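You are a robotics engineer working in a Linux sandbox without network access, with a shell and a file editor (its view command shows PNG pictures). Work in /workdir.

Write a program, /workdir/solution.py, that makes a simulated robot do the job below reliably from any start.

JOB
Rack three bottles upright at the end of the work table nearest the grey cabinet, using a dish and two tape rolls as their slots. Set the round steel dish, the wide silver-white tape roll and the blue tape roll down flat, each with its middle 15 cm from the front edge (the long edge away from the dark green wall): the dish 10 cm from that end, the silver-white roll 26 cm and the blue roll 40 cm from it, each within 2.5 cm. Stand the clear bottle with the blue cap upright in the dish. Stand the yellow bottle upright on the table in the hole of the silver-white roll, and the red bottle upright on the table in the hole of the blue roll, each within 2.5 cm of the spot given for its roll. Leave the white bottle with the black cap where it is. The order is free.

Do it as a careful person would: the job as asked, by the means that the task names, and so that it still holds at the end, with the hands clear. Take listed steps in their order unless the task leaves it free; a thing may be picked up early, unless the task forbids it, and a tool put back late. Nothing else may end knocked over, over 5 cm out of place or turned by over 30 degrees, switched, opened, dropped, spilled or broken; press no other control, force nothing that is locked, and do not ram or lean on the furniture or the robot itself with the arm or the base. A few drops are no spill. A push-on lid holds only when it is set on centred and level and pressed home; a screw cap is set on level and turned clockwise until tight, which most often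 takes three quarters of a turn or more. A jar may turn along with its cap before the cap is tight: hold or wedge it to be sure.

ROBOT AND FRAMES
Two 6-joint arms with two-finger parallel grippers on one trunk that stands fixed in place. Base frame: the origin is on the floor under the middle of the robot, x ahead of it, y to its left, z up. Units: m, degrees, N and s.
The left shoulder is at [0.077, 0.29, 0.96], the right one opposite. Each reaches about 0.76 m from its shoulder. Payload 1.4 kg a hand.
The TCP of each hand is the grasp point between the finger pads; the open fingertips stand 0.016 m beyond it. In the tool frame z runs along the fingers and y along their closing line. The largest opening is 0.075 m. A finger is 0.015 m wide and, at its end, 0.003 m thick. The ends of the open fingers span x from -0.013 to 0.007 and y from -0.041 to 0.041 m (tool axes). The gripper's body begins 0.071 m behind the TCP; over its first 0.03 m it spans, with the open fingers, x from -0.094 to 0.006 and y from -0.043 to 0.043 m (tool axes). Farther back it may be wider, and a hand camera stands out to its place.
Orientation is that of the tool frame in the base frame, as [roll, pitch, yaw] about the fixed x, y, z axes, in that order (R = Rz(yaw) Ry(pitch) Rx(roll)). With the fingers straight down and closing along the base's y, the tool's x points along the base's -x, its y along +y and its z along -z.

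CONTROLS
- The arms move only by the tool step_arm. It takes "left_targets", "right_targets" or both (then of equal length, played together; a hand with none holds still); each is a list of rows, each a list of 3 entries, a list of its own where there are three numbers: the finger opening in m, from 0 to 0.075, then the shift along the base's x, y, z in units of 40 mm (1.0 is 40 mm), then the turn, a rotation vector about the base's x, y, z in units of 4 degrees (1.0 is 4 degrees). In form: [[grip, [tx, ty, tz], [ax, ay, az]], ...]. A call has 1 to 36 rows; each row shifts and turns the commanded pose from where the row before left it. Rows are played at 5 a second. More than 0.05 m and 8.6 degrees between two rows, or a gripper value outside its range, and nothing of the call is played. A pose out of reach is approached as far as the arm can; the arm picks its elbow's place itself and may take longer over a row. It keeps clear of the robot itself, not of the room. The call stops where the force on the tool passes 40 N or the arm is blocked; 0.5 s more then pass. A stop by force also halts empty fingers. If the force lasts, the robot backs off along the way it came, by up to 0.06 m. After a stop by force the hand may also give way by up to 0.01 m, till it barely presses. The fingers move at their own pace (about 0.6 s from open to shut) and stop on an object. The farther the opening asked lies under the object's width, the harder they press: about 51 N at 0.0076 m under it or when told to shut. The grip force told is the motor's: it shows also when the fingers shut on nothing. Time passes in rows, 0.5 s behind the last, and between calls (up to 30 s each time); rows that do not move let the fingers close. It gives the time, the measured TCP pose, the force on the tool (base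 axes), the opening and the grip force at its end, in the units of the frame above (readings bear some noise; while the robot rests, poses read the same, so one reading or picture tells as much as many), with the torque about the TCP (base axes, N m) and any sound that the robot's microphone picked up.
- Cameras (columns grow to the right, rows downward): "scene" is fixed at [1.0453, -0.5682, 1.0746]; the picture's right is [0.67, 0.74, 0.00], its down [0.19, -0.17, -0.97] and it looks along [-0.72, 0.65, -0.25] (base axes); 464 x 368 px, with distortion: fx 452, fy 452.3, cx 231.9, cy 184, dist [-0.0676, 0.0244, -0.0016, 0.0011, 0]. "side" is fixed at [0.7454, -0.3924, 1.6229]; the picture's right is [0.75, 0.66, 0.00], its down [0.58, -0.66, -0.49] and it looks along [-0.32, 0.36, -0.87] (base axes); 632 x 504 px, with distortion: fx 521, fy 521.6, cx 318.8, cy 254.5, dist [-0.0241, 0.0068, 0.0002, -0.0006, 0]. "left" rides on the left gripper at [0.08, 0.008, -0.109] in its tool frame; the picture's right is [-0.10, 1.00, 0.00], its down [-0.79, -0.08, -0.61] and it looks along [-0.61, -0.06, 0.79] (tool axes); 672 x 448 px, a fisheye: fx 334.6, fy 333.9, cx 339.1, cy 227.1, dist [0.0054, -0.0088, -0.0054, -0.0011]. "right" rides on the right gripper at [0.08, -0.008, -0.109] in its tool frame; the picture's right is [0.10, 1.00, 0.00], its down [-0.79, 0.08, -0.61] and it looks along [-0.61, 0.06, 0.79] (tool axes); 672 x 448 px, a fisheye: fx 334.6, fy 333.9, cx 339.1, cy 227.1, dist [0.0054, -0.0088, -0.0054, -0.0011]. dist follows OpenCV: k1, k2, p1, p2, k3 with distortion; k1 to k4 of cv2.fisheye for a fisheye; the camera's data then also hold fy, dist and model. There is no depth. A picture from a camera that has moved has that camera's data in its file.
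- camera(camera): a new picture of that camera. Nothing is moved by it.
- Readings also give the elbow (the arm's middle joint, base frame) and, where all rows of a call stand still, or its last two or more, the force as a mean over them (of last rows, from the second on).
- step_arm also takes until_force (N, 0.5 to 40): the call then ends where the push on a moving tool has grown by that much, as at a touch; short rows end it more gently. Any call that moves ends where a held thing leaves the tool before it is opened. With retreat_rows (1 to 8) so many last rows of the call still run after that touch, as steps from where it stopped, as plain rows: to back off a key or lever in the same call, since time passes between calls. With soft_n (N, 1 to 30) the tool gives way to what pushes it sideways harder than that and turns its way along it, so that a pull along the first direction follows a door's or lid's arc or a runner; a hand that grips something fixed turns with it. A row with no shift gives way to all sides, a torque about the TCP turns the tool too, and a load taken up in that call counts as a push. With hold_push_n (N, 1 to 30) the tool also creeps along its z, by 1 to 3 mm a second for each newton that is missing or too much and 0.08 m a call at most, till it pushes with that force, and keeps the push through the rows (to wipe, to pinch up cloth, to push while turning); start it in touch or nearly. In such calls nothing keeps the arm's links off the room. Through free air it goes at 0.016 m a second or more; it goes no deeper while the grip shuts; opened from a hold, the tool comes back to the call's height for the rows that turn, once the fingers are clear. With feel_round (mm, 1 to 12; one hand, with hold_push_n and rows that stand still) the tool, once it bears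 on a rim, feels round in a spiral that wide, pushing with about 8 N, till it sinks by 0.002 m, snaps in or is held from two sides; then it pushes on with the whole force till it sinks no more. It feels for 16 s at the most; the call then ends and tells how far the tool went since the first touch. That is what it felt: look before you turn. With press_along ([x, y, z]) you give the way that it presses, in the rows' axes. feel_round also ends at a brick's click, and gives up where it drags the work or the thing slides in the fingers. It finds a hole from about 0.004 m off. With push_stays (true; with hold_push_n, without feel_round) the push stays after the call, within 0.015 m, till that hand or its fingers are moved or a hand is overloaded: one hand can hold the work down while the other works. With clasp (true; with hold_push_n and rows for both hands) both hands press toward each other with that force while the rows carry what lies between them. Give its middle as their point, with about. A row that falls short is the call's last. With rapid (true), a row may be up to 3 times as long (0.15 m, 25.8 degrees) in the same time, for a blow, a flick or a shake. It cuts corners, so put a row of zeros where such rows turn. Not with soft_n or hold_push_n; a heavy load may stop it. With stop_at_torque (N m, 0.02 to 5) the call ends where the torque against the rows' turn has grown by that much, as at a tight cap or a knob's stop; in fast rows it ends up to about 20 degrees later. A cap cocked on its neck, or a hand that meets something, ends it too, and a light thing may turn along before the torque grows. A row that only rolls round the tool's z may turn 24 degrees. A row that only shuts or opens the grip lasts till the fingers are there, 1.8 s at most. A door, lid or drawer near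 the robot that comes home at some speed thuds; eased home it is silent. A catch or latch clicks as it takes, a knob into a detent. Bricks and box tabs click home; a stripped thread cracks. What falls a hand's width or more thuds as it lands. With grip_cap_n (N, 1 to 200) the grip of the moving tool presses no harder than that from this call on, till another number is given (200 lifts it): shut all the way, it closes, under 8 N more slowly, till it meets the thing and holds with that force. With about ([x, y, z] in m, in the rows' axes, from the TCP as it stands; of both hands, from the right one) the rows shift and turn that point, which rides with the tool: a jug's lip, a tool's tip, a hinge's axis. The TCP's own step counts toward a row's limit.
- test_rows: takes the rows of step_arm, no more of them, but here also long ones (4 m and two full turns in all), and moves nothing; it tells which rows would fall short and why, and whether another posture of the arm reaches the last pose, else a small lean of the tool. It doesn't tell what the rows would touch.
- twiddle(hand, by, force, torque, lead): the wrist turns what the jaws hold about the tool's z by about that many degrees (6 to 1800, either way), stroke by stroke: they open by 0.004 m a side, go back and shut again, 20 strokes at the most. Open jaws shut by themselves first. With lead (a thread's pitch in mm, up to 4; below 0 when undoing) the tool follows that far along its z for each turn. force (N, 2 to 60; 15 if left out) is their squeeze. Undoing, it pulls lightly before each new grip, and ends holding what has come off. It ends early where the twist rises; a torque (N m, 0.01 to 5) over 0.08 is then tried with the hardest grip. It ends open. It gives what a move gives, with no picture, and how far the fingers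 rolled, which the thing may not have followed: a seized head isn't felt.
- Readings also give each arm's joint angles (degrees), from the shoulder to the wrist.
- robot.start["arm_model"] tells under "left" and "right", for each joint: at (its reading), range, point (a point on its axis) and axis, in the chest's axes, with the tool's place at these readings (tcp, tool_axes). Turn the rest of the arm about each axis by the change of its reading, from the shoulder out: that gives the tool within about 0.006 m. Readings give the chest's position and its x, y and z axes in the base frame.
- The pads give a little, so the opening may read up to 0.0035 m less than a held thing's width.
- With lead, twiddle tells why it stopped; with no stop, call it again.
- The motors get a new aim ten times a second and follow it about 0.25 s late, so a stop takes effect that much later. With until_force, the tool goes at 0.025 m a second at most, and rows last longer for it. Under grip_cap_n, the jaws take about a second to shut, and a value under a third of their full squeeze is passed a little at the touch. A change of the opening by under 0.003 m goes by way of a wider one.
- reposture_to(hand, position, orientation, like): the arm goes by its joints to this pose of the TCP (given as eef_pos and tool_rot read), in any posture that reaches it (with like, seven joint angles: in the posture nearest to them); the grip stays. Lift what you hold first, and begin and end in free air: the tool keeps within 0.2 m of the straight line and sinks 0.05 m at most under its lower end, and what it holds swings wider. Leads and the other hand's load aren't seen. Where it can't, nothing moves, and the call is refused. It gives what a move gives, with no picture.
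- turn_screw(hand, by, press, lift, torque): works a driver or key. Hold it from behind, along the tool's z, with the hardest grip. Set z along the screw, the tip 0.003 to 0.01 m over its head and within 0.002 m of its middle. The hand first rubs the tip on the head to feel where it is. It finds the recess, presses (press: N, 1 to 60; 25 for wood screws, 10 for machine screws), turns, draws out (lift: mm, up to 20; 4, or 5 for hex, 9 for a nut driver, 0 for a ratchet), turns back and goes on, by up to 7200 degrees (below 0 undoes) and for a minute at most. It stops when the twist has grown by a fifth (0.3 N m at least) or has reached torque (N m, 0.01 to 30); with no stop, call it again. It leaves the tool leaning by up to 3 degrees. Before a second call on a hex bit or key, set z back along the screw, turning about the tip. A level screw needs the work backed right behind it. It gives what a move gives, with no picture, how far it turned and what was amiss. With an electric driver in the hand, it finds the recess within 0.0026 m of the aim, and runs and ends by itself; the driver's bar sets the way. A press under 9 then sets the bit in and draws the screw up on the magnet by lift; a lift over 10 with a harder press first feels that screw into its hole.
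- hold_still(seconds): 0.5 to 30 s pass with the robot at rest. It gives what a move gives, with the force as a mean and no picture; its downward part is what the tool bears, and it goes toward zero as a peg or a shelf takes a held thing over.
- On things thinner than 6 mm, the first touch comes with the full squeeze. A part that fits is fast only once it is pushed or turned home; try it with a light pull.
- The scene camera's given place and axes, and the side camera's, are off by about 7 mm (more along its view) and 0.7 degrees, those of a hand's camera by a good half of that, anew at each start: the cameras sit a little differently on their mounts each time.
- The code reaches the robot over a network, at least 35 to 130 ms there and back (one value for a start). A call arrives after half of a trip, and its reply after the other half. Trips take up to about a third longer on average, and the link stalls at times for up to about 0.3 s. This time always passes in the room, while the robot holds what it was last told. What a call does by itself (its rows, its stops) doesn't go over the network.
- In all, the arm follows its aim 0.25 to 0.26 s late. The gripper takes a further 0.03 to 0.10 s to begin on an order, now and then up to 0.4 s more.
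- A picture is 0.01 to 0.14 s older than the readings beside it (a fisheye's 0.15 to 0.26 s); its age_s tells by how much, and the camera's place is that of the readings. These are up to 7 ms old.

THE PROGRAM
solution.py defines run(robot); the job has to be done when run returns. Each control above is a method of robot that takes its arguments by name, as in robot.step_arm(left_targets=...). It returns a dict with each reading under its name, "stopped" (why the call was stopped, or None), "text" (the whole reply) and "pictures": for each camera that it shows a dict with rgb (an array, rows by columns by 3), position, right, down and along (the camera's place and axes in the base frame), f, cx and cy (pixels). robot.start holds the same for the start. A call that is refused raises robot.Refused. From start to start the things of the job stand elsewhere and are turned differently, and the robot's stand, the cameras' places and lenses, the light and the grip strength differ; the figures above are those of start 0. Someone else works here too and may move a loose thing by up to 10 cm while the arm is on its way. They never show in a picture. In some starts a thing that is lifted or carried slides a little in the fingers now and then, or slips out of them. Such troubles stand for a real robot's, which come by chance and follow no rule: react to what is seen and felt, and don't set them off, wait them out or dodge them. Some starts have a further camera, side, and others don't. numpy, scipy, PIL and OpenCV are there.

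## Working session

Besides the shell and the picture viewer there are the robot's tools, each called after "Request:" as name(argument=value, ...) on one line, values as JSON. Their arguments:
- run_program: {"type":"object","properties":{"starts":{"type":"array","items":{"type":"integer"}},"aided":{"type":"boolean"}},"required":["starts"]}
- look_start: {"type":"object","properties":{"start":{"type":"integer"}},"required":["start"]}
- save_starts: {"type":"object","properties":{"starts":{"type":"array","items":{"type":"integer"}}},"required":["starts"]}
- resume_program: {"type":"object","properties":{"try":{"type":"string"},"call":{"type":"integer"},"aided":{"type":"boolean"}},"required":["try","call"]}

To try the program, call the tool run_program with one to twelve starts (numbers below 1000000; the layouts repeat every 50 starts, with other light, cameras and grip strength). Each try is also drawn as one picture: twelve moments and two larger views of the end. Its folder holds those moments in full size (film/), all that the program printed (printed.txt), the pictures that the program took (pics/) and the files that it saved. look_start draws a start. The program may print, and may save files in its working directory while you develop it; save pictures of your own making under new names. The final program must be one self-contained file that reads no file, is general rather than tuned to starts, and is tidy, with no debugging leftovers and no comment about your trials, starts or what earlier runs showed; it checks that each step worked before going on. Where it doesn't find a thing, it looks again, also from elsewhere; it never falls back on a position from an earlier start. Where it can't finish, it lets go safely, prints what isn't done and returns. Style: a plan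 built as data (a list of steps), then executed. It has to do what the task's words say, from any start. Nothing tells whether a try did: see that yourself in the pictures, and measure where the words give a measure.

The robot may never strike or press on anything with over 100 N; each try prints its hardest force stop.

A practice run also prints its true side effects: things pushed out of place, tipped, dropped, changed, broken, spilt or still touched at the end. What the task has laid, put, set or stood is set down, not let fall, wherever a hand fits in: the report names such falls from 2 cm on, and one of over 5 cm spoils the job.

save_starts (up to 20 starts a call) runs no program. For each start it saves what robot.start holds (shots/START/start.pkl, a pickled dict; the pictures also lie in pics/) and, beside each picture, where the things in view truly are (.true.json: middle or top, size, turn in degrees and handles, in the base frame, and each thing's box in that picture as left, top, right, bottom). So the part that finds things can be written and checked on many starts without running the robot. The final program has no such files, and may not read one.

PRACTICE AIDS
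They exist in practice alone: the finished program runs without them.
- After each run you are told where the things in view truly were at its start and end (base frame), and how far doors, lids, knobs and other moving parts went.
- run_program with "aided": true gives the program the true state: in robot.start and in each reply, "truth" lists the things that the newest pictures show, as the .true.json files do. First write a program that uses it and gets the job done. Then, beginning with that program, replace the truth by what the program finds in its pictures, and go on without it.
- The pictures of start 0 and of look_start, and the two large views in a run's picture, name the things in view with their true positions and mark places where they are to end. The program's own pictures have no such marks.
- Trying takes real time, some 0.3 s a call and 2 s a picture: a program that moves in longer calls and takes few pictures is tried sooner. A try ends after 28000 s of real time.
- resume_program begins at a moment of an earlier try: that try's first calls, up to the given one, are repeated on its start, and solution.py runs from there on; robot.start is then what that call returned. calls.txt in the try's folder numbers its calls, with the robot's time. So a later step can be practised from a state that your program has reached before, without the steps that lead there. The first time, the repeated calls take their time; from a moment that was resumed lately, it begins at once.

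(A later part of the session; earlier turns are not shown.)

```bash
cd /workdir && sed -n 1,300p src/c_see.py
```

```text
# ---------------------------------------------------------------- pictures

class View:
    """One picture: its lens, and maps of its edges and colours."""

    WAYS = 12

    def __init__(self, camera, picture):
        self.camera, self.lens = camera, picture
        rgb = cv2.GaussianBlur(np.asarray(picture["rgb"], np.float32), (0, 0), 0.8)
        self.covered = np.zeros(rgb.shape[:2], np.uint8)
        lab = cv2.cvtColor(rgb / 255, cv2.COLOR_RGB2Lab)
        self.du = cv2.Sobel(lab, cv2.CV_32F, 1, 0, scale=1 / 8)
        self.dv = cv2.Sobel(lab, cv2.CV_32F, 0, 1, scale=1 / 8)
        uu, vv, uv = (cv2.GaussianBlur(np.einsum("ijk,ijk->ij", a, b), (0, 0), 1.2)
                      for a, b in ((self.du, self.du), (self.dv, self.dv), (self.du, self.dv)))
        contrast = np.hypot(uu - vv, 2 * uv) + 1e-6
        strength = contrast / (contrast + 4) * (contrast / (uu + vv + 1e-5)) ** 2
        self.edges = []
        for angle in np.arange(self.WAYS, dtype=np.float32) * 2 * np.pi / self.WAYS:
            agree = np.maximum(0, (np.cos(angle) * (uu - vv) + np.sin(angle) * 2 * uv) / contrast)
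            self.edges.append(strength * agree * agree * agree)
        self.spread = {}

        red, green, blue = np.moveaxis(np.log(rgb + 8), -1, 0)
        a, b = red - green, green - blue
        self.warmth = a + b
        self.paint = np.stack([
            ramp(np.hypot(a - 0.12, b - 0.1), 0.45, 0.3) * ramp(lab[..., 0], 14, 22),
            ramp(lab[..., 0], 42, 28),
            ramp(a + 2 * b, -0.1, -0.3),
            ramp(b - 2 * a, -0.2, 0.1) * ramp(b, 0.4, 0.65),
            ramp(a - 0.6 * b, 0.4, 0.55)], -1)

    def pixels(self, points):
        """Where points, given in the camera's frame, are in the picture."""
        lens, k = self.lens, self.lens.get("dist", np.zeros(5))
        x, y, z = np.moveaxis(points, -1, 0)
        if lens.get("model") == "fisheye":
            r = np.hypot(x, y) + 1e-12
            angle = np.minimum(np.arctan2(r, z), 1.45)
            s = angle * angle
            scale = angle * (1 + s * (k[0] + s * (k[1] + s * (k[2] + s * k[3])))) / r
            u, v = x * scale, y * scale
        else:
            z = np.maximum(z, 0.5 * np.hypot(x, y) + 1e-6)
            x, y = x / z, y / z
            s = x * x + y * y
            scale = 1 + s * (k[0] + s * (k[1] + s * k[4]))
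            u = x * scale + 2 * k[2] * x * y + k[3] * (s + 2 * x * x)
            v = y * scale + 2 * k[3] * x * y + k[2] * (s + 2 * y * y)
        return np.stack([lens["f"] * u + lens["cx"], lens.get("fy", lens["f"]) * v + lens["cy"]], -1)

    def strokes(self, points, directions):
        """Pixels of edge points and the normals of the edges there."""
        at = self.pixels(points)
        way = unit(self.pixels(points + 1e-4 * directions) - at)
        return at, way[..., ::-1] * [1, -1]

    def index(self, at):
        rows, columns = self.covered.shape
        at = np.rint(at).astype(int)
        return at[..., 1].clip(0, rows - 1), at[..., 0].clip(0, columns - 1)

    def cover(self, hulls, margin):
        """Mask the picture's border and these convex bodies, given in the camera's frame."""
        mask = np.zeros_like(self.covered)
        part = np.linspace(0, 1, 5)[:, None, None, None]
        for hull in hulls:
            points = (hull[:, None] * part + hull * (1 - part)).reshape(-1, 3)
            points = points[points[:, 2] > 0.005]
            if len(points) > 2:
                cv2.fillConvexPoly(mask, cv2.convexHull(np.rint(self.pixels(points)).astype(np.int32)), 1)
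        mask = cv2.dilate(mask, np.ones((2 * margin + 1,) * 2, np.uint8))
        mask[:3] = mask[-3:] = mask[:, :3] = mask[:, -3:] = 1
        if self.lens.get("model") == "fisheye":
            v, u = np.indices(mask.shape)
            mask[np.hypot(u - self.lens["cx"], v - self.lens["cy"]) > 0.99 * self.lens["f"]] = 1
        self.covered = mask

    def open_at(self, at):
        return self.covered[self.index(at)] == 0

    def painted(self, at, colours):
        return self.paint[(*self.index(at), colours)]

    def edge_near(self, at, normals, radius):
        """How clear an edge with this normal lies within radius pixels, from 0 to 1."""
        if radius not in self.spread:
            disc = cv2.getStructuringElement(cv2.MORPH_ELLIPSE, (2 * radius + 1,) * 2)
            self.spread[radius] = np.array(
                [cv2.GaussianBlur(cv2.dilate(e, disc), (0, 0), 0.3 + radius / 2) for e in self.edges])
        way = np.rint(np.arctan2(normals[..., 1], normals[..., 0]) * self.WAYS / np.pi).astype(int)
        return self.spread[radius][(way % self.WAYS, *self.index(at))]

    def snap(self, at, normals, reach):
        """Distance along each normal to the likeliest edge, and how clear that edge is."""
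        steps = np.arange(-int(5 * reach + 4), int(5 * reach + 4) + 1) / 2
        probe = (at[:, None] + steps[:, None] * normals[:, None]).astype(np.float32)
        du, dv = (cv2.remap(d, probe, None, cv2.INTER_LINEAR) for d in (self.du, self.dv))
        nu, nv = normals.T[..., None, None]
        across, along = ((du * nu + dv * nv) ** 2).sum(-1), ((du * nv - dv * nu) ** 2).sum(-1)
        slope = cv2.GaussianBlur(np.sqrt(across), (5, 1), 1.0)
        before, here, after = slope[:, :-2], slope[:, 1:-1], slope[:, 2:]
        clear = (across / (across + 2) * (across / (across + along + 1e-9)) ** 4)[:, 1:-1]
        clear = clear * (here > before) * (here >= after)
        offset = steps[1:-1] + ((before - after) / np.minimum(before - 2 * here + after, -1e-6)).clip(-1, 1) / 4
        best = np.arange(len(at)), (clear * np.sqrt(here) * np.exp(-(offset / (reach + 0.5)) ** 2 / 2)).argmax(1)
        return offset[best], clear[best]


def camera_pose(picture):
    return frame_of_axes([picture["right"], picture["down"], picture["along"]], picture["position"])


def mean_where(values, chosen):
    return (values * chosen).sum(-1) / np.maximum(chosen.sum(-1), 1)


# ---------------------------------------------------------------- where everything is

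Sighting = namedtuple("Sighting", "share match")    # part of the outline in view; how well it fits


def merit(sightings):
    share, match = np.reshape(list(sightings), (-1, 2)).T
    return share @ match / max(share.sum(), 1e-6)


class Scene:
    """Places of the things, the table and the cameras, and the errors of the joint readings.

    The filter's state is a small motion (shift, turn) of each body in the frame that it is fixed
    in, and for each arm a lasting offset and a passing play of its six joints.
    """

    OFFSET = np.array([0.6, 0.6, 0.6, 2.6, 2.2, 2.4]) * DEG
    PLAY = np.array([0.2, 0.25, 0.3, 0.7, 0.6, 0.5]) * DEG
    SURE, FOUND, DOUBTED, GONE = 0.72, 0.5, 0.45, 0.2

    def __init__(self, arms, pictures):
        self.arms = arms
        self.random = np.random.default_rng(0)
        names = ["table", *SHAPES, *pictures, *itertools.product(HANDS, ("offset", "play"))]
        self.part = {name: slice(6 * k, 6 * k + 6) for k, name in enumerate(names)}
        self.size = 6 * len(names)
        self.covariance = np.zeros((self.size, self.size))
        self.pose, self.holder, self.error, self.mount = {}, {}, {}, {}
        self.missing, self.sightings, self.calibrated = set(SHAPES), {}, set()
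        self.strayed = set()    # things that got lost and so may no longer stand upright
        for camera, picture in pictures.items():
            if camera in HANDS:
                self.mount[camera] = inv(arms[camera].tool(arms[camera].joints)) @ camera_pose(picture)
                self.put(camera, self.mount[camera], np.diag([0.0045] * 3 + [0.3 * DEG] * 3), camera)
                for kind, spread in (("offset", self.OFFSET), ("play", self.PLAY)):
                    self.error[camera, kind] = np.zeros(6)
                    self.loosen((camera, kind), np.diag(spread))
            else:
                self.put(camera, camera_pose(picture), np.diag([0.006] * 3 + [0.5 * DEG] * 3))

    # -- state

    def loosen(self, name, spread, keep=1.0):
        part = self.part[name]
        self.covariance[part] *= keep
        self.covariance[:, part] *= keep
        self.covariance[part, part] += spread @ spread.T

    def put(self, name, pose, spread, holder=None):
        self.pose[name], self.holder[name] = pose, holder
        self.loosen(name, spread, keep=0.0)
        self.missing.discard(name)

    def lay(self, name, pose, spread):
        loose = 0 if upright(pose) else 1
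        self.put(name, pose, np.diag([spread, spread, 0.01 * loose] + [6 * DEG * loose] * 3))

    def sway(self, name, slide, tilt):
        """Spread of a held thing that may slide along the pads and tilt about the grasp point."""
        spread = np.diag([slide, 0.3 * slide, 1.5 * slide, 0.7 * tilt, tilt, 0.7 * tilt])
        spread[:3, 3:] = np.cross(spread[3:, 3:], self.pose[name][:3, 3]).T
        return spread

    def take(self, name, hand):
        self.put(name, inv(self.tool(hand)) @ self.pose[name], np.zeros((6, 6)), hand)
        self.loosen(name, self.sway(name, 0.004, 4 * DEG) + np.diag([0, 0.003, 0, 0, 0, 0]))
        self.strayed.discard(name)

    def release(self, name):
        self.lay(name, self.standing(name, self.place(name)[:2, 3]), 0.006)

    def lose(self, name):
        if self.holder[name]:
            self.release(name)
        self.missing.add(name)
        self.strayed.add(name)

    def load(self, hand):
        return next((name for name in SHAPES if self.holder.get(name) == hand), None)

    def known(self):
        return [name for name in SHAPES if name not in self.missing]

    def layout(self):
        """Poses of the things on the table, as last seen."""
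        return {name: self.pose[name] for name in SHAPES if name in self.pose and not self.holder[name]}

    def standing(self, name, spots):
        """Upright poses of a thing at these spots, on the table or on the floor of the dish."""
        height = TABLE_HEIGHT
        if not SHAPES[name].hole and "dish" in self.layout():
            height = height + SHAPES["dish"].floor * (norm(spots - self.pose["dish"][:2, 3], axis=-1) < 0.05)
        return shift(xyz(spots[..., 0], spots[..., 1], height))

    def toppled(self, name, guesses):
        """Poses from rows of (x, y, bearing, tilt, share of the height of the slot that it may lean on)."""
        shape = SHAPES[name]
        x, y, bearing, tilt, raised = np.moveaxis(guesses, -1, 0)
        middles = frame(turn(xyz(-tilt * np.sin(bearing), tilt * np.cos(bearing), 0)), xyz(x, y, 0))
        poses, prop = middles @ shift(-shape.middle), 0
        for other, pose in self.layout().items():
            if other != name and SHAPES[other].hole and not shape.hole:
                prop = np.maximum(prop, SHAPES[other].height * (apart(middles, pose) < SHAPES[other].radius))
        poses[..., 2, 3] += TABLE_HEIGHT + prop * raised.clip(0, 1) - carry(poses, shape.shell)[..., 2].min(-1)
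        return poses

    def joint_error(self, hand, change=None):
        keys = (hand, "offset"), (hand, "play")
        return sum(self.error[key] + (0 if change is None else change[self.part[key]]) for key in keys)

    def tool(self, hand, change=None):
        """Where the tool truly is."""
        return self.arms[hand].tool(self.arms[hand].joints + self.joint_error(hand, change))

    def changed(self, name, change):
        if change is None:
            return self.pose[name]
        motion = change[self.part[name]]
        return frame(turn(motion[3:]) @ self.pose[name][:3, :3], self.pose[name][:3, 3] + motion[:3])

    def place(self, name, change=None):
        """A body's pose in the base frame."""
        pose = self.changed(name, change)
        return self.tool(self.holder[name], change) @ pose if self.holder[name] else pose

    def commit(self, change, covariance):
        self.pose = {name: self.changed(name, change) for name in self.pose}
        self.error = {key: value + change[self.part[key]] for key, value in self.error.items()}
        self.covariance = covariance
        for hand, arm in self.arms.items():
            arm.bias = self.joint_error(hand)

    def twists(self, name, hand, change):
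        """How a body, or a bare hand, moves (velocity at the origin, turn) with each number of the state."""
        twists, axes = np.zeros((self.size, 6)), np.eye(3)
        if hand:
            arm = self.arms[hand]
            links = arm.links(arm.joints + self.joint_error(hand, change))
            hinges, ways = carry(links, arm.points[:, None])[:, 0], rotate(links, arm.axes[:, None])[:, 0]
            twists[self.part[hand, "offset"]] = twists[self.part[hand, "play"]] = np.c_[np.cross(hinges, ways), ways]
            axes = (links[-1] @ arm.home)[:3, :3].T
        if name in self.pose:
            origin = self.place(name, change)[:3, 3]
            twists[self.part[name]] = np.block([[axes, 0 * axes], [np.cross(origin, axes), axes]])
        return twists

    # -- what a picture should show

    def cover_robot(self, view):
        to_camera, hulls = inv(self.place(view.camera)), []
        cube = np.array(list(itertools.product((-1, 1), repeat=3)))
        for hand, arm in self.arms.items():
            tool = self.tool(hand)
            parts = [beside_pad(FINGER_HULL, arm.gap, side) for side in (-1, 1)] + [PALM_HULL]
            if hand != view.camera:
                parts = [(part[:, None] + 0.008 * cube[::3]).reshape(-1, 3) for part in parts[:2]]
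                parts += [cube * [0.06, 0.075, 0.025] + [-0.044, 0, -0.068],
                          cube * [0.07, 0.025, 0.02] + [0.04, 0, -0.12]]
                joints = carry(arm.links(arm.joints), arm.points[:, None])[:, 0]
                spine = np.vstack([joints[1:], carry(tool, np.array([[-0.044, 0, -0.11]]))])
                hulls += [np.vstack([a + 0.04 * cube, b + 0.04 * cube]) for a, b in zip(spine, spine[1:])]
            hulls += [carry(tool, part) for part in parts]
        view.cover([carry(to_camera, hull) for hull in hulls], 4)

    def unhidden(self, name, points, eye, places):
        """Whether points of a body are clear of the things at these places, itself included."""
        clear = np.ones(points.shape[:-1], bool)
        for other, pose in places.items():
            margin = -0.001 if other == name else 0.002
            clear &= ~SHAPES[other].hides(carry(inv(pose), points), local(pose, eye), margin)
        return clear

    def drawing(self, view, name, change):
        """A body's edge points and directions and its paint spots and colours, in the camera's frame.

        Only what no thing hides is given; last comes the number of edge points before that choice.
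        """
        camera = self.place(view.camera, change)
        eye, spots, colours = camera[:3, 3], np.zeros((0, 3)), np.zeros(0, int)
        places = {other: self.place(other, change) for other in self.known()}
```

```bash
cd /workdir && sed -n 300,580p src/c_see.py
```

```text
        places = {other: self.place(other, change) for other in self.known()}
        if name in SHAPES:
            shape, pose = SHAPES[name], places[name]
            points, directions, shows = shape.outline(local(pose, eye))
            lines = [(points[shows], directions[shows])]
            shows = shape.spots_show(local(pose, eye))
            spots, colours = shape.spots[shows], shape.colours[shows]
        elif name == "table":
            pose = self.place(name, change)
            lines = [FRONT_EDGE, END_EDGE] + [FRONT_UNDERSIDE] * int(local(pose, eye)[0] < 0)
        else:
            pose, places = self.tool(view.camera, change), {}
            lines = [along_line(beside_pad(edge, self.arms[view.camera].gap, side), 0.003)
                     for edge in FINGER_EDGES for side in (-1, 1)]
        points, directions = map(np.vstack, zip(*lines))
        edge_clear, spot_clear = (self.unhidden(name, carry(pose, p), eye, places) for p in (points, spots))
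        seen = inv(camera) @ pose
        return (carry(seen, points[edge_clear]), rotate(seen, directions[edge_clear]),
                carry(seen, spots[spot_clear]), colours[spot_clear], len(points))

    def flow(self, view, name, points, change):
        """How the pixels of a body's points move with the state: an array [point, 2, state]."""
        camera = self.place(view.camera, change)
        twists = (self.twists(name, self.holder.get(name, view.camera), change)
                  - self.twists(view.camera, self.holder[view.camera], change))
        slopes = (view.pixels(points[:, None] + 1e-5 * camera[:3, :3]) - view.pixels(points)[:, None]) / 1e-5
        slopes = np.swapaxes(slopes, 1, 2)
        return np.concatenate([slopes, np.cross(carry(camera, points)[:, None], slopes)], -1) @ twists.T

    # -- fitting

    def rough_fit(self, view, names, change, rounds):
        """Try random states within the filter's doubt and keep the one that suits the picture best."""
        values, vectors = np.linalg.eigh(self.covariance)
        root = vectors * np.sqrt(values.clip(0))
        for scale, radius in rounds:
            trials = scale * self.random.standard_normal((1500, self.size)) @ root.T
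            trials[0] = 0
            score = np.zeros(len(trials))
            for name in names:
                points, directions, spots, colours, _ = self.drawing(view, name, change)
                points, directions, spots, colours = points[::2], directions[::2], spots[::2], colours[::2]
                at, normals = view.strokes(points, directions)
                at = at + np.moveaxis(self.flow(view, name, points, change) @ trials.T, -1, 0)
                score += ((view.edge_near(at, normals, radius) - 0.4) * view.open_at(at)).sum(-1)
                at = view.pixels(spots) + np.moveaxis(self.flow(view, name, spots, change) @ trials.T, -1, 0)
                score += ((view.painted(at, colours) - 0.5) * view.open_at(at)).sum(-1)
            change = change + trials[score.argmax()]
        return change

    def fine_fit(self, view, names, change, reaches=(4, 3, 2, 1.5, 1, 1)):
        """Pull the outlines onto the picture's edges; gives the change of state and its covariance."""
        covariance = self.covariance
        for reach in reaches:
            rows = []
            for name in names:
                points, directions = self.drawing(view, name, change)[:2]
                at, normals = view.strokes(points, directions)
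                free = view.open_at(at)
                if free.any():
                    offset, clear = view.snap(at[free], normals[free], reach)
                    slopes = np.einsum("pi,pis->ps", normals[free], self.flow(view, name, points[free], change))
                    spacing = SPACING * view.lens["f"] / norm(points[free], axis=1)
                    rows.append((slopes, offset, clear * np.minimum(spacing / 20, 0.3)))
            if not rows:
                return 0 * change, self.covariance
            slopes, offset, trust = map(np.concatenate, zip(*rows))
            wanted = offset + slopes @ change
            for _ in range(3):
                weight = trust / reach ** 2 / (1 + ((wanted - slopes @ change) / reach) ** 2) ** 2
                information = slopes.T @ (slopes * weight[:, None])
                covariance = np.linalg.solve(np.eye(self.size) + self.covariance @ information, self.covariance)
                change = covariance @ (slopes.T @ (weight * wanted))
        return change, (covariance + covariance.T) / 2

    def judge(self, view, name, change):
        points, directions, spots, colours, count = self.drawing(view, name, change)
        at, normals = view.strokes(points, directions)
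        free = view.open_at(at)
        if free.sum() < 12:
            return Sighting(0.0, 0.0)
        offset, clear = view.snap(at[free], normals[free], 1)
        allowed = 0.9 + 0.0004 * view.lens["f"] / norm(points[free], axis=1)
        match = ((abs(offset) < allowed) & (clear > 0.3)).mean()
        at = view.pixels(spots)
        return Sighting(free.sum() / count, match * self.paint_match(view, at, colours, view.open_at(at), 1.0))

    @staticmethod
    def paint_match(view, at, colours, shows, benefit):
        """How well the worst of a thing's colours shows; one out of sight counts as benefit."""
        painted, worst = view.painted(at, colours), 1.0
        for colour in set(colours):
            chosen = shows & (colours == colour)
            share = ((painted * chosen).sum(-1) + 2 * benefit) / (chosen.sum(-1) + 2)
            worst = np.minimum(worst, ramp(share, -0.6 if colour == DARK else 0.05, 0.65))
        return worst

    # -- finding

    def likeness(self, view, name, poses, change, radius):
        """How much the picture looks like the thing at each of these poses."""
        shape, camera = SHAPES[name], self.place(view.camera, change)
        eye, seen = camera[:3, 3], inv(camera) @ poses
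        at = view.pixels(carry(seen, shape.spots))
        shows = shape.spots_show(local(poses, eye)) & view.open_at(at)
        if radius is None:
            return self.paint_match(view, at, shape.colours, shows, 0.2)
        others = {other: self.place(other, change) for other in self.known() if other != name}
        shows &= self.unhidden(name, carry(poses, shape.spots), eye, others)
        paint = self.paint_match(view, at, shape.colours, shows, 0.2)
        points, directions, faces = (part[:, ::2] for part in shape.outline(local(poses, eye)))
        at, normals = view.strokes(carry(seen, points)[faces], rotate(seen, directions)[faces])
        clear = view.open_at(at) & self.unhidden(name, carry(poses, points)[faces], eye, others)
        edges = np.zeros(faces.shape)
        edges[faces] = np.where(clear, view.edge_near(at, normals, radius), 0.3)
        return paint * mean_where(edges, faces)

    def search_standing(self, view, name, change):
        """The upright pose on the table at which the picture looks most like the thing."""
        step = 0.008
        spots = np.stack(np.meshgrid(np.arange(0.2, 0.8, step), np.arange(-0.65, 0.65, step)), -1).reshape(-1, 2)
        poses = self.standing(name, spots)
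        if "table" in self.pose:
            across, off_end, _ = local(self.pose["table"], poses[:, :3, 3]).T
            poses = poses[(across > 0) & (across < 0.4) & (off_end < 0)]
        paint = self.likeness(view, name, poses, change, None)
        poses = poses[np.argsort(-paint)[:min(3000, (paint > 0.35).sum())]]
        if not len(poses):
            return None
        nudges = np.array(list(itertools.product((-1, -0.5, 0, 0.5, 1), repeat=2)))
        for radius, keep in zip((8, 3) if view.camera in HANDS else (3, 1), (12, 3)):
            best = poses[np.argsort(-self.likeness(view, name, poses, change, radius))[:keep]]
            step /= 2
            poses = self.standing(name, (best[:, None, :2, 3] + step * nudges).reshape(-1, 2))
        return poses[self.likeness(view, name, poses, change, 1).argmax()]

    def search_toppled(self, view, name, change):
        """The leaning or lying pose, near its last place, at which the picture looks most like the thing."""
        count, most = 24000, 60 * DEG if SHAPES[name].hole else 150 * DEG
        spots = self.pose[name][:2, 3] + self.random.normal(size=(count, 2)) * self.random.uniform(0.01, 0.2, (count, 1))
        guesses = np.c_[spots, self.random.uniform((0, 8 * DEG, -0.3), (2 * np.pi, most, 1.2), (count, 3))]
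        guesses[:, 3] = np.minimum(guesses[:, 3], 90 * DEG)
        wide, narrow = (8, 3) if view.camera in HANDS else (3, 1)
        for radius, keep in ((None, 3000), (wide, 48)):
            guesses = guesses[np.argsort(-self.likeness(view, name, self.toppled(name, guesses), change, radius))[:keep]]
        spread = np.array([0.008, 0.008, 10 * DEG, 8 * DEG, 0.3])
        for scale, radius in ((1, wide), (0.6, narrow), (0.4, narrow), (0.25, 1), (0.15, 1)):
            nudges = scale * spread * self.random.normal(size=(len(guesses), 1200 // len(guesses), 5))
            nudges[:, 0] = 0
            trials = guesses[:, None] + nudges
            scores = self.likeness(view, name, self.toppled(name, trials.reshape(-1, 5)), change, radius)
            scores = scores.reshape(len(guesses), -1)
            better = np.argsort(-scores.max(1))[:len(guesses) // 2]
            guesses = trials[better, scores.argmax(1)[better]]
        pose = self.toppled(name, guesses[0])
        return None if upright(pose) else pose

    def find(self, view, name, change):
        """Search the picture for a thing that is missing or does not show well where it is believed to be."""
        share = self.sightings[name].share
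        searches = [(self.search_standing, self.FOUND)] + [(self.search_toppled, 0.6)] * (name in self.strayed)
        for search, needed in searches:
            pose = search(view, name, change) if self.sightings[name].match < self.SURE else None
            if pose is not None:
                change = self.try_at(view, name, pose, change, max(needed, self.sightings[name].match + 0.12))
        if share > 0.5 and self.sightings[name].match < self.GONE:
            self.lose(name)
        return change

    def try_at(self, view, name, pose, change, needed):
        """Believe the thing to be at this pose if the picture bears that out."""
        before = dict(self.pose), dict(self.holder), set(self.missing), self.covariance
        self.covariance = 0 * self.covariance
        self.lay(name, pose, 0.01)
        change = change.copy()
        change[self.part[name]] = 0
        self.covariance = before[3].copy()
        self.lay(name, pose, 0.03)
        sighting = self.judge(view, name, change)
        if sighting.match > 0.2:
            names = [other for other in self.known() if other == name or self.sightings[other].match > self.GONE]
            fitted = self.fine_fit(view, names + ["table"] * ("table" in self.pose), change, (2, 1.5, 1))[0]
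            sighting = self.judge(view, name, fitted)
            if sighting.share > 0.4 and sighting.match > needed:
                self.sightings[name] = sighting
                return fitted
        self.pose, self.holder, self.missing, self.covariance = before
        return change

    def find_table(self, view, change):
        """Look outward from the things for the two lines where the table's wood ends."""
        to_camera = inv(self.place(view.camera, change))
        spots = np.array([self.place(name, change)[:3, 3] for name in self.known()])
        start = xyz(spots[:, 0].min(), spots[:, 1].max(), TABLE_HEIGHT)
        at = view.pixels(carry(to_camera, start + xyz(*np.meshgrid(np.linspace(0, 0.2, 9), np.linspace(-0.3, 0.1, 15)), 0)))
        wood = np.median(view.warmth[view.index(at)])
        corner = start
        for outward, lengthwise, span, far in ((Y, X, (0.0, 0.3), 0.5), (-X, Y, (-0.6, -0.02), 0.2)):
            distances = np.arange(0.01, far, 0.002)
            lines = corner + distances[:, None, None] * outward + np.linspace(*span, 50)[:, None] * lengthwise
            at, normals = view.strokes(carry(to_camera, lines), rotate(to_camera, lengthwise))
            within, beyond = (view.pixels(carry(to_camera, lines + d * outward)) for d in (-0.012, 0.02))
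            shows = view.open_at(at) & view.open_at(within) & view.open_at(beyond)
            within, beyond = view.warmth[view.index(within)], view.warmth[view.index(beyond)]
            votes = view.edge_near(at, normals, 3) * ramp(within - beyond, 0, 0.2) * ramp(within / wood, 0.5, 0.8)
            score = mean_where(votes, shows) * (shows.sum(-1) >= 15)
            if score.max() < 0.3:
                return
            first = np.argmax(score > 0.7 * score.max())
            corner = corner + distances[first + score[first:first + 6].argmax()] * outward
        self.put("table", shift(corner), np.diag([0.02, 0.02, 0, 0, 0, 1.5 * DEG]))

    def calibrate(self, view):
        """Find how a hand's camera sits on its mount from the outline of the fingers."""
        view.cover([], 0)
        change = self.rough_fit(view, ["fingers"], np.zeros(self.size), ((1.3, 8), (0.6, 3), (0.25, 3)))
        change, covariance = self.fine_fit(view, ["fingers"], change)
        if self.judge(view, "fingers", change).match > 0.7:
            self.commit(change, covariance)
            self.calibrated.add(view.camera)

    def observe(self, camera, picture):
        """Take in one picture; afterwards sightings tells what it showed of each thing."""
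        view = View(camera, picture)
        self.sightings = {name: Sighting(0.0, 0.0) for name in (*SHAPES, "table")}
        rounds = ((1.0, 8), (0.5, 3), (0.25, 3))
        if camera in HANDS:
            arm = self.arms[camera]
            arm.joints = arm.solve(camera_pose(picture) @ inv(self.mount[camera]))
            self.error[camera, "play"] *= 0.6
            arm.bias = self.joint_error(camera)
            self.loosen((camera, "play"), 0.8 * np.diag(self.PLAY), keep=0.6)
            if camera not in self.calibrated:
                self.calibrate(view)
                rounds = ((1.6, 8), (1.0, 8), (0.5, 8), (0.25, 3), (0.12, 3))
        self.cover_robot(view)
        load = self.load(camera)
        resting = [name for name in self.known() if not self.holder[name]]
        for name in resting:
            self.loosen(name, np.diag([0.001, 0.001, 0, 0, 0, 0]))

        names = resting + ["table"] * ("table" in self.pose)
        change = self.best_fit(view, names, np.zeros(self.size), rounds)
        if load:
            self.loosen(load, self.sway(load, 0.004, 3 * DEG))
            whole, self.covariance = self.covariance, np.zeros_like(self.covariance)
            self.covariance[self.part[load], self.part[load]] = whole[self.part[load], self.part[load]]
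            change[self.part[load]] = self.best_fit(view, [load], 0 * change, ((2.0, 8), *rounds))[self.part[load]]
            self.covariance = whole
        for name in names + [load] * bool(load):
            self.sightings[name] = self.judge(view, name, change)

        anchored = camera not in HANDS or not names or any(self.sightings[n].match > self.FOUND for n in names)
        for name in list(SHAPES) * (2 if self.missing - self.strayed else 1) if anchored else ():
            share, match = self.sightings[name]
            enough = self.SURE if name in self.strayed else self.DOUBTED
            if name in self.missing or (name in resting and share > 0.2 and match < enough):
                change = self.find(view, name, change)
        if "table" not in self.pose and camera in HANDS and anchored and len(self.known()) > 2:
            self.find_table(view, change)

        names = [name for name in self.known() if self.sightings[name].match > self.GONE]
        names += ["table"] * ("table" in self.pose)
        change, covariance = self.fine_fit(view, names, change, (3, 2, 1.5, 1, 1))
        for name in names:
            self.sightings[name] = self.judge(view, name, change)
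        if merit(self.sightings[name] for name in names) > self.FOUND:
            self.commit(change, covariance)

    def best_fit(self, view, names, change, rounds):
        """Fit from the present belief and, as long as that is not plainly right, from rough searches too."""
        best, top = change, -1
        for start, enough in ((change, 0.78), (None, 0.65), (None, 0.6), (None, 0)):
            fit = self.fine_fit(view, names, self.rough_fit(view, names, change, rounds) if start is None else start)[0]
            value = merit(self.judge(view, name, fit) for name in names)
            if value > top:
                best, top = fit, value
            if top > enough or not names:
                break
        return best
```

```bash
cd /workdir && cat dev/rec.py dev/build.sh dev/sum.py dev/show.py dev/p1.py dev/common.py dev/dbg.py; head -60 runs/008_start9/trace.txt | cut -c1-260
```

```text
# ---------------------------------------------------------------- practice recorder
import pickle as _pickle, time as _time, traceback as _tb, copy as _copy
_NAMES={'steel parts dish':'dish','duct tape':'silver roll','masking tape':'blue roll','distilled water bottle':'clear bottle','guitar polish bottle':'yellow bottle','string cleaner bottle':'red bottle','fret polish bottle':'white bottle'}
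_LOG=[];_ST={'n':0,'truth':{},'fresh':set()}
np.set_printoptions(suppress=True,linewidth=250,precision=1)
import builtins as _b
_OUT=open('trace.txt','w')
def _p(*a): _b.print(*a,file=_OUT)
def print(*a): _b.print(_ST['n'],*a);_p('!!',*a)
def _truth(r):
    if 'truth' in r:
        _ST['fresh']=set()
        for t in r['truth']:
            n=_NAMES.get(t['name'],'table' if t['name']=='work table' else None)
            if n: _ST['truth'][n]=t;_ST['fresh'].add(n)
class _Robot:
    def __init__(s,r): s._r=r;s.start=r.start;s.Refused=r.Refused;_truth(r.start)
    def __getattr__(s,k):
        def call(**a):
            _ST['n']+=1
            r=getattr(s._r,k)(**a);_truth(r)
            if k!='camera':
                h='left' if 'left_targets' in a else 'right'
                rows=a.get(h+'_targets',[])
                d=np.sum([x[1] for x in rows],0)*40 if rows else 0
                _p('  %3d t=%5.1f %s n=%2d d=%s p=%s g=%.1f/%.1f gf=%.0f F=%s %s%s'%(_ST['n'],r['clock'],h[0],len(rows),d,np.array(r[h+'_eef_pos'])*1e3,r[h+'_finger_gap']*1e3,rows[0][0]*1e3 if rows else -1,r[h+'_gripper_force'],np.array(r.get(h+'_mean force',r[h+'_ft_force'])),'STOP '+str(r['stopped']) if r['stopped'] else '',
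                      ' '.join('['+x+': '+str(r[x])+']' for x in r if not x.startswith(('left_','right_','chest','left joints','right joints')) and x not in('stopped','text','clock','truth','pictures'))))
            return r
        return call
_observe=Scene.observe
def _obs(s,camera,picture,*a,**k):
    ok,png=cv2.imencode('.png',np.asarray(picture['rgb']),[cv2.IMWRITE_PNG_COMPRESSION,1])
    ev=dict(kind='observe',n=_ST['n'],camera=camera,args=(a,k),picture={**picture,'rgb':png},arms={h:(x.joints.copy(),x.gap) for h,x in s.arms.items()},truth=dict(_ST['truth']),fresh=set(_ST['fresh']))
    _LOG.append(ev);t=_time.process_time()
    out=_observe(s,camera,picture,*a,**k)
    txt=[]
    T=_ST['truth']
    for n in SHAPES:
        if n in s.missing: txt.append(n[:3]+' MISSING');continue
        g=s.sightings[n]
        if g.share<0.05: continue
        e=''
        if n in T and 'table' in T and 'table' in s.pose:
            c=local(s.pose['table'],carry(s.place(n),np.array([[0,0,T[n]['size'][2]/2]]))[0]);tc=T['table']['centre']
            e=' e=%d,%d,%d'%tuple(np.rint((c-(np.array(T[n]['centre'])-[tc[0]-0.5,tc[1]+0.855,0.76]))*1e3))
            if s.holder[n] or T[n].get('tilt'): e+=' tilt %.0f/%s'%(np.degrees(np.arccos(min(1,s.place(n)[2,2]))),T[n].get('tilt'))
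        elif s.holder[n]: e=' tilt %.0f z=%.0f'%(np.degrees(np.arccos(min(1,s.place(n)[2,2]))),(s.place(n)[2,3]-0.76)*1e3)
        txt.append('%s%s %.1f/%.2f%s'%(n[:3],'*' if s.holder[n] else '',g.share,g.match,e))
    _p('  %3d LOOK %s %.1fs'%(_ST['n'],camera,_time.process_time()-t),' | '.join(txt),'| tab %.2f'%s.sightings['table'].match)
    return out
Scene.observe=_obs
def _wrap(name):
    f=getattr(Scene,name)
    def g(s,*a):
        _LOG.append(dict(kind=name,n=_ST['n'],args=a,arms={h:(x.joints.copy(),x.gap) for h,x in s.arms.items()}));return f(s,*a)
    setattr(Scene,name,g)
for _n in('take','release','lose'):
    if hasattr(Scene,_n): _wrap(_n)
_follow=Worker.follow
def _follow2(s,hand,poses,pace,**o):
    a=s.arms[hand];q0=a.joints.copy();l0=a.lag.copy();want=a.reach(poses[-1:])[0]-a.bias
    if pace>0.015 and s.scene.load(hand) and _SAB: _SAB(s,hand,poses,pace)
    _follow(s,hand,poses,pace,**o)
    e=(a.tool(a.joints)-a.tool(want))[:3,3]*1e3
    _LOG.append(dict(kind='move',n=_ST['n'],hand=hand,q0=q0,l0=l0,l1=a.lag.copy(),want=want,q=a.joints.copy(),load=s.scene.load(hand),e=e,pace=pace,support=a.support))
    if pace>0.015: _p('        err',e,'top %.0f'%((poses[:,2,3].max()-poses[0,2,3])*1e3))
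Worker.follow=_follow2
_SAB=None
_do=Worker.do
def _do2(s,st):
    R=st.grasp.tool[:3,:3]
    _p('STEP',st.thing,st.hand,st.spot[:2],'p%d y%d o%d'%(np.degrees(np.arcsin(-R[2,0])),np.degrees(np.arctan2(-R[0,1],R[1,1])),st.grasp.opening*1e3))
    return _do(s,st)
Worker.do=_do2
_run=run
def run(robot):
    start={k:v for k,v in robot.start.items() if k!='pictures'}
    start['pictures']={c:{k:v for k,v in p.items() if k!='rgb'} for c,p in robot.start['pictures'].items()}
    _LOG.append(dict(kind='start',start=start))
    try: _run(_Robot(robot))
    except Exception: print(_tb.format_exc())
    finally: _pickle.dump(_LOG,open('log.pkl','wb'));_OUT.close()
#!/bin/bash
cd /workdir
cat src/a_head.py src/b_arm.py src/c_see.py src/d_plan.py src/e_do.py > solution.py
[ "$1" = final ] || cat dev/rec.py >> solution.py
python3 -m py_compile solution.py && rm -rf __pycache__; wc -l solution.py
import sys,glob,pickle,numpy as np,re
for d in sorted(glob.glob('/workdir/runs/%s_*'%sys.argv[1]),key=lambda d:int(d.split('start')[1])):
    L=pickle.load(open(d+'/log.pkl','rb'));O=[e for e in L if e['kind']=='observe'];T=O[-1]['truth'];out=[]
    if T:
        c=T['table']['centre']
        for n,v in (('dish',.1),('clear bottle',.1),('silver roll',.26),('yellow bottle',.26),('blue roll',.4),('red bottle',.4)):
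            p=T[n]['centre'];out.append('%s %d%s'%(n[:3],np.hypot(p[0]-c[0]+.35,p[1]-c[1]-.855+v)*1e3,'/t%d'%T[n]['tilt'] if T[n].get('tilt',0)>2 else ''))
    tr=open(d+'/trace.txt').read()
    print(d.split('/')[-1],'calls',O[-1]['n'],' '.join(out),'short',tr.count('out of reach'),'miss',len(re.findall('MISSING',tr)),'Fmax %.0f'%max(e['support'] for e in L if e['kind']=='move'),[l[3:].replace('Planning again: ','')[:70] for l in tr.split('\n') if l.startswith('!!') and 'racked' not in l])
import sys;sys.path.insert(0,'/workdir/dev')
from mont import *
L=pickle.load(open(f'/workdir/runs/{sys.argv[1]}/log.pkl','rb'));ns=eval(sys.argv[2]);ims=[];lab=[]
for e in L:
    if e['kind']=='observe' and e['n'] in ns:
        ims.append(cv2.imdecode(e['picture']['rgb'],1));lab.append('%d %s'%(e['n'],e['camera']))
        print(e['n'],{k[:3]:(t['centre'],t['yaw'],t.get('tilt')) for k,t in e['truth'].items() if k in e['fresh'] and k!='table'})
mont(ims,min(len(ims),2 if len(ims)<5 else 3),'/tmp/m.png',lab)
import sys,time;sys.path.insert(0,'/workdir/dev')
from mont import *
exec(''.join(open('/workdir/src/'+f).read() for f in('a_head.py','b_arm.py','c_see.py')))
exec(open('/workdir/dev/dbg.py').read())
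np.set_printoptions(suppress=True,linewidth=250,precision=1)
cams=sys.argv[1].split(',');starts=eval(sys.argv[2]);ims=[]
for s in starts:
    S,T=load(s);th,tb=truthmap(T);t=time.time()
    arms={h:Arm(h,S) for h in HANDS};sc=Scene(arms,S['pictures'])
    for c in cams:
        sc.observe(c,S['pictures'][c])
        if len(starts)<4: ims.append(overlay(sc,c,S['pictures'][c]))
    E=np.array([sc.pose[n][:2,3]-th[n][:2] for n in sc.known()]);m=np.median(E,0) if len(E) else np.zeros(2)
    print('%2d %.1fs'%(s,time.time()-t),'common %5.1f %5.1f'%tuple(m*1e3),' '.join('%s %4.0f %.2f|'%(n[:3],norm(sc.pose[n][:2,3]-th[n][:2]-m)*1e3,sc.sightings[n].match) if n in sc.known() else n[:3]+' --------- |' for n in SHAPES),
      ((sc.pose['table'][:2,3]-tb-m)*1e3,'%.2f'%sc.sightings['table'].match) if 'table' in sc.pose else None,''.join(h[0] for h in sc.calibrated))
if ims: mont(ims,3,'/tmp/m.png')
import pickle,json,glob,numpy as np,cv2
def load(s):
    d=pickle.load(open(f'/workdir/shots/{s}/start.pkl','rb'))
    T={}
    for f in glob.glob(f'/workdir/shots/{s}/pics/*.true.json'):
        for t in json.load(open(f))['things']:
            k=(t['name'],tuple(t.get('centre',t.get('top'))))
            T[k]=t
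    return d,list(T.values())
def byname(T):
    return {t['name']:t for t in T}
NAMES={'steel parts dish':'dish','duct tape':'silver roll','masking tape':'blue roll','distilled water bottle':'clear bottle','guitar polish bottle':'yellow bottle','string cleaner bottle':'red bottle','fret polish bottle':'white bottle'}
def truthmap(T):
    th={NAMES[t['name']]:np.array([*t['centre'][:2],t['foot_top_z'][0]]) for t in T if t['name'] in NAMES}
    c=[t for t in T if t['name']=='work table'][0]['centre']
    return th,np.array((c[0]-0.5,c[1]+0.855))
def overlay(sc,c,pic,label=''):
    v=View(c,pic);sc.cover_robot(v);im=np.array(pic['rgb']).copy()
    cv2.drawContours(im,cv2.findContours(v.covered,cv2.RETR_LIST,cv2.CHAIN_APPROX_NONE)[0],-1,(255,0,255),1)
    for n in sc.known()+['table']*('table' in sc.pose):
        P,D=sc.drawing(v,n,None)[:2];at,nn=v.strokes(P,D);ok=v.open_at(at)
        if not ok.any(): continue
        d,w=v.snap(at[ok],nn[ok],1)
        for (a,b),x,y in zip(at[ok],d,w): cv2.circle(im,(int(round(a)),int(round(b))),1,(0,255,0) if abs(x)<1.5 and y>.3 else (0,140,255),-1)
        cv2.putText(im,'%s %.2f'%(n[:3],sc.sightings[n].match),tuple(np.median(at[ok],0).astype(int).tolist()),0,0.4,(255,255,0),1)
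    cv2.putText(im,label,(5,15),0,0.5,(255,255,0),1)
    return im
    0 LOOK scene 2.8s blu 1.0/0.85 | yel 1.0/0.68 | red 1.0/0.70 | cle 0.8/0.90 | whi 1.0/0.75 | sil 0.8/0.99 | dis 1.0/0.92 | tab 0.00
    0 LOOK side 0.3s blu 1.0/0.88 | yel 0.9/0.82 | red 0.9/0.79 | cle 0.8/0.96 | whi 0.9/0.88 | sil 1.0/0.99 | dis 1.0/0.89 | tab 0.00
    0 LOOK left 0.5s blu 0.8/0.70 e=0,-1,1 | yel 0.5/0.91 e=0,0,0 | red 1.0/0.76 e=0,0,0 | cle 1.0/0.98 e=-1,1,0 | whi 0.5/0.79 e=0,-1,0 | sil 1.0/0.99 e=0,0,0 | dis 0.5/0.72 e=0,-1,0 | tab 0.93
    0 LOOK right 0.4s yel 0.5/0.82 e=0,0,0 | red 1.0/0.61 e=0,0,0 | whi 0.6/0.87 e=-1,0,0 | sil 0.5/0.99 e=0,0,0 | dis 0.6/0.93 e=-1,-1,0 | tab 0.88
    1 t=  6.0 l n= 7 d=[ 0.2  0.1 16.4] p=[303.3 143.1 990.3] g=75.0/75.0 gf=0 F=[-2.8  1.8 -2.6] 
    2 t=  9.8 r n=15 d=[-28.3 -40.9  48.2] p=[ 237.5 -501.  1018.3] g=75.0/75.0 gf=0 F=[ 0.7  0.2 -1.8] 
        err [ 0.2 -0.2 -0. ] top 46
    3 t= 12.5 l n=10 d=[  0.7 125.9  34.5] p=[ 304.7  268.5 1026.2] g=75.0/75.0 gf=0 F=[ 3.4 -1.6  1.8] 
        err [-0.9 -0.1 -0.3] top 37
    4 LOOK scene 0.3s blu 1.0/0.87 e=-1,-1,1 | yel 1.0/0.74 e=0,0,0 | red 1.0/0.75 e=0,0,0 | cle 0.8/0.86 e=0,0,0 | whi 1.0/0.76 e=-1,-1,0 | sil 0.8/0.99 e=-1,0,0 | dis 1.0/0.91 e=-1,-1,0 | tab 0.96
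    5 LOOK side 0.3s blu 1.0/0.89 e=-1,0,1 | yel 0.9/0.85 e=0,0,0 | red 0.9/0.82 e=0,0,0 | cle 0.9/0.96 e=0,0,0 | whi 0.9/0.87 e=-1,-1,0 | sil 1.0/0.99 e=-1,0,0 | dis 1.0/0.89 e=-1,0,0 | tab 0.99
    6 LOOK left 0.4s blu 0.8/0.80 e=-1,0,1 | yel 1.0/0.80 e=0,0,0 | red 1.0/0.67 e=0,0,0 | cle 1.0/0.96 e=0,1,0 | whi 0.2/0.94 e=-1,-1,0 | sil 0.5/1.00 e=-1,0,0 | dis 0.9/0.75 e=0,0,0 | tab 0.97
STEP dish left (0.15, 0.1) p0 y15 o36
    7 t= 18.9 l n=19 d=[ 139.1 -326.6   -0.1] p=[ 444.3  -56.7 1018.7] g=35.9/36.0 gf=0 F=[ 5.2 -4.8  2.2] 
        err [-0.   0.6 -5.1] top 0
    8 LOOK left 0.2s blu 0.6/0.92 e=-1,0,1 | yel 0.2/1.00 e=-1,1,0 | dis 0.6/0.92 e=0,0,0 | tab 1.00
    9 t= 22.3 l n=11 d=[  47.7    9.6 -177.8] p=[490.2 -49.2 853.2] g=35.9/36.0 gf=0 F=[-9.9  4.8 -0.7] 
        err [-1.  -0.6  4.9] top 0
   10 LOOK left 1.6s blu 1.0/0.98 e=-1,1,1 | yel 0.1/1.00 e=-1,1,0 | sil 0.2/0.97 e=-1,1,0 | dis MISSING | tab 0.00
!! Planning again: the dish is not seen where it was expected
   11 t= 28.3 l n=19 d=[ -0.5   0.1 135. ] p=[490.6 -48.9 988.2] g=35.9/36.0 gf=0 F=[-6.5  3.6 -2.2] 
   12 t= 33.1 l n=20 d=[-183.   316.9   37.7] p=[ 310.5  265.6 1021.4] g=75.0/75.0 gf=0 F=[ 3.3 -1.6  1.7] 
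        err [-0.9 -0.8 -0.7] top 38
   13 LOOK scene 0.8s blu 1.0/0.86 e=-1,1,1 | yel 1.0/0.69 e=-1,1,0 | red 1.0/0.78 e=0,1,0 | cle 0.8/0.85 e=0,1,0 | whi 1.0/0.77 e=-1,0,0 | sil 0.8/0.99 e=-1,1,0 | dis 1.0/0.89 e=-1,0,0 | tab 0.97
   14 LOOK side 0.3s blu 1.0/0.90 e=-1,1,1 | yel 0.9/0.85 e=-1,1,0 | red 0.9/0.80 e=0,1,0 | cle 0.9/0.96 e=0,1,0 | whi 0.9/0.86 e=-1,0,0 | sil 1.0/0.99 e=-1,1,0 | dis 1.0/1.00 e=-1,0,0 | tab 0.99
   15 LOOK left 0.4s blu 0.9/0.84 e=-1,1,1 | yel 1.0/0.80 e=0,1,0 | red 1.0/0.73 e=0,1,0 | cle 1.0/0.94 e=0,1,0 | whi 0.1/0.92 e=-1,0,0 | sil 0.4/1.00 e=-1,1,0 | dis 0.5/0.94 e=0,0,0 | tab 0.94
STEP dish left (0.15, 0.1) p18 y-15 o36
   16 t= 39.3 l n=16 d=[ 183.3 -219.6    1.4] p=[ 490.6   49.9 1028.5] g=35.9/36.0 gf=0 F=[-5.3  3.7 -2.3] 
        err [-1.5  0.7  4.8] top 0
   17 LOOK left 0.2s blu 1.0/0.86 e=-1,0,1 | whi 0.5/0.82 e=-1,0,0 | sil 0.4/0.98 e=-1,1,0 | dis 0.6/0.92 e=0,0,0 | tab 1.00
   18 t= 42.9 l n=12 d=[  52.9  -14.5 -186.4] p=[541.7  34.2 840.6] g=35.9/36.0 gf=0 F=[-8.5  2.9  0.1] 
        err [ 0.7  0.6 -4.8] top 0
   19 LOOK left 0.2s blu 1.0/0.93 e=-1,0,1 | whi 0.2/0.81 e=0,0,0 | sil 0.2/0.97 e=-1,1,0 | dis 0.8/0.72 e=-1,0,0 | tab 0.00
   20 t= 46.0 l n= 8 d=[ -4.4   1.7 -38.1] p=[540.6  34.4 804.9] g=35.9/36.0 gf=0 F=[ 1.1 -1.1  1.4] 
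   21 LOOK left 1.6s blu 0.9/0.92 e=-1,0,1 | whi 0.2/0.82 e=0,1,0 | sil 0.1/0.94 e=-1,1,0 | dis 0.9/0.68 e=-1,0,0 | tab 0.00
   22 t= 49.5 l n= 6 d=[-0.3 -2.6 -4.8] p=[540.9  32.4 802.9] g=35.9/36.0 gf=0 F=[ 0.7 -0.1  2. ] 
   23 t= 51.2 l n= 3 d=[0. 0. 0.] p=[541.4  33.1 801.2] g=2.5/0.0 gf=59 F=[0.1 0.4 1.7] 
   24 t= 53.2 l n= 7 d=[ 4.7 -1.8 38.7] p=[534.8  38.9 809.2] g=2.5/0.0 gf=58 F=[-3.6  1.4 -4.7] 
   25 t= 55.2 l n= 7 d=[ 5.4 -7.2 15.1] p=[539.5  36.6 815.4] g=2.5/0.0 gf=58 F=[ 1.  -0.5 -5. ] 
   26 LOOK scene 0.2s blu 1.0/0.86 e=-1,0,1 | yel 1.0/0.74 e=0,1,0 | red 1.0/0.78 e=0,1,0 | cle 0.6/0.87 e=0,1,0 | whi 1.0/0.75 e=-1,0,0 | sil 0.8/0.99 e=-1,1,0 | tab 0.92
   27 LOOK left 0.4s blu 0.9/0.87 e=-1,0,1 | whi 0.2/0.71 e=-1,0,0 | sil 0.1/0.93 e=-1,1,0 | dis* 0.7/0.69 e=2,0,-3 tilt 1/1 | tab 0.00
   28 t= 62.8 l n=28 d=[-110.7  343.2    8.1] p=[426.1 367.  847.2] g=2.5/0.0 gf=57 F=[ 0.1 -0.3 -0.8] 
        err [-6.9 -7.8 11.6] top 40
   29 LOOK left 0.4s dis* 0.8/0.79 e=-3,3,-1 tilt 1/2 | tab 1.00
   30 t= 65.2 l n= 7 d=[11.8 10.2  3.6] p=[436.3 378.2 847. ] g=2.5/0.0 gf=58 F=[-4.7 -2.5 -2.7] 
   31 t= 67.9 l n= 8 d=[ -5.3   1.3 -36. ] p=[432.9 378.2 815.7] g=2.5/0.0 gf=58 F=[ 0.1 -0.5 -0.4] 
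   32 LOOK left 0.2s dis* 0.8/0.89 e=-3,5,-1 tilt 0/0 | tab 0.98
   33 t= 70.1 l n= 7 d=[  3.   -3.4 -13.6] p=[435.7 377.9 801.8] g=2.5/0.0 gf=58 F=[-0.5  0.4 -0. ] 
   34 t= 71.8 l n= 6 d=[-0.1  0.2 -3. ] p=[436.3 378.1 800.2] g=2.5/0.0 gf=57 F=[-0.3  0.3  0.3] 
   35 t= 73.6 l n= 6 d=[-0.1  0.2 -3. ] p=[436.3 378.3 799.8] g=2.5/0.0 gf=58 F=[-1.   0.8  3.5] 
   36 t= 75.0 l n= 3 d=[0. 0. 0.] p=[439.1 377.9 800.6] g=7.1/6.5 gf=0 F=[-2.8 -0.3  1.6] 
   37 t= 76.3 l n= 3 d=[0. 0. 0.] p=[443.  379.1 802.2] g=12.2/12.5 gf=0 F=[-1.2  0.3  0.7] 
   38 t= 77.7 l n= 3 d=[0. 0. 0.] p=[445.1 378.5 803.4] g=36.1/36.5 gf=0 F=[-0.2  0.1  1.6] 
   39 LOOK left 0.1s dis 0.9/0.80 e=-1,2,0 | tab 1.00
   40 t= 80.5 l n=10 d=[ 5.5  2.  62.5] p=[450.2 378.9 858.9] g=36.1/36.5 gf=0 F=[ 0.2  0.6 -3.2] 
   41 LOOK left 0.1s dis 0.7/0.95 e=-1,2,0 | tab 0.98
STEP clear bottle left (0.15, 0.1) p19 y-30 o66
   42 t= 86.5 l n=25 d=[-129.7 -204.6  154.9] p=[ 323.8  173.7 1020.9] g=66.1/66.0 gf=0 F=[-2.3  2.  -2.1] 
        err [ 1.5 -2.2 -0.2] top 164
   43 LOOK left 0.2s yel 0.7/0.85 e=0,0,0 | red 0.7/0.79 e=0,0,0 | cle 0.9/0.99 e=-1,1,0 | whi 0.2/0.86 e=0,0,0 | sil 0.8/0.99 e=-1,1,0 | dis 1.0/0.96 e=0,1,0 | tab 0.83
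```

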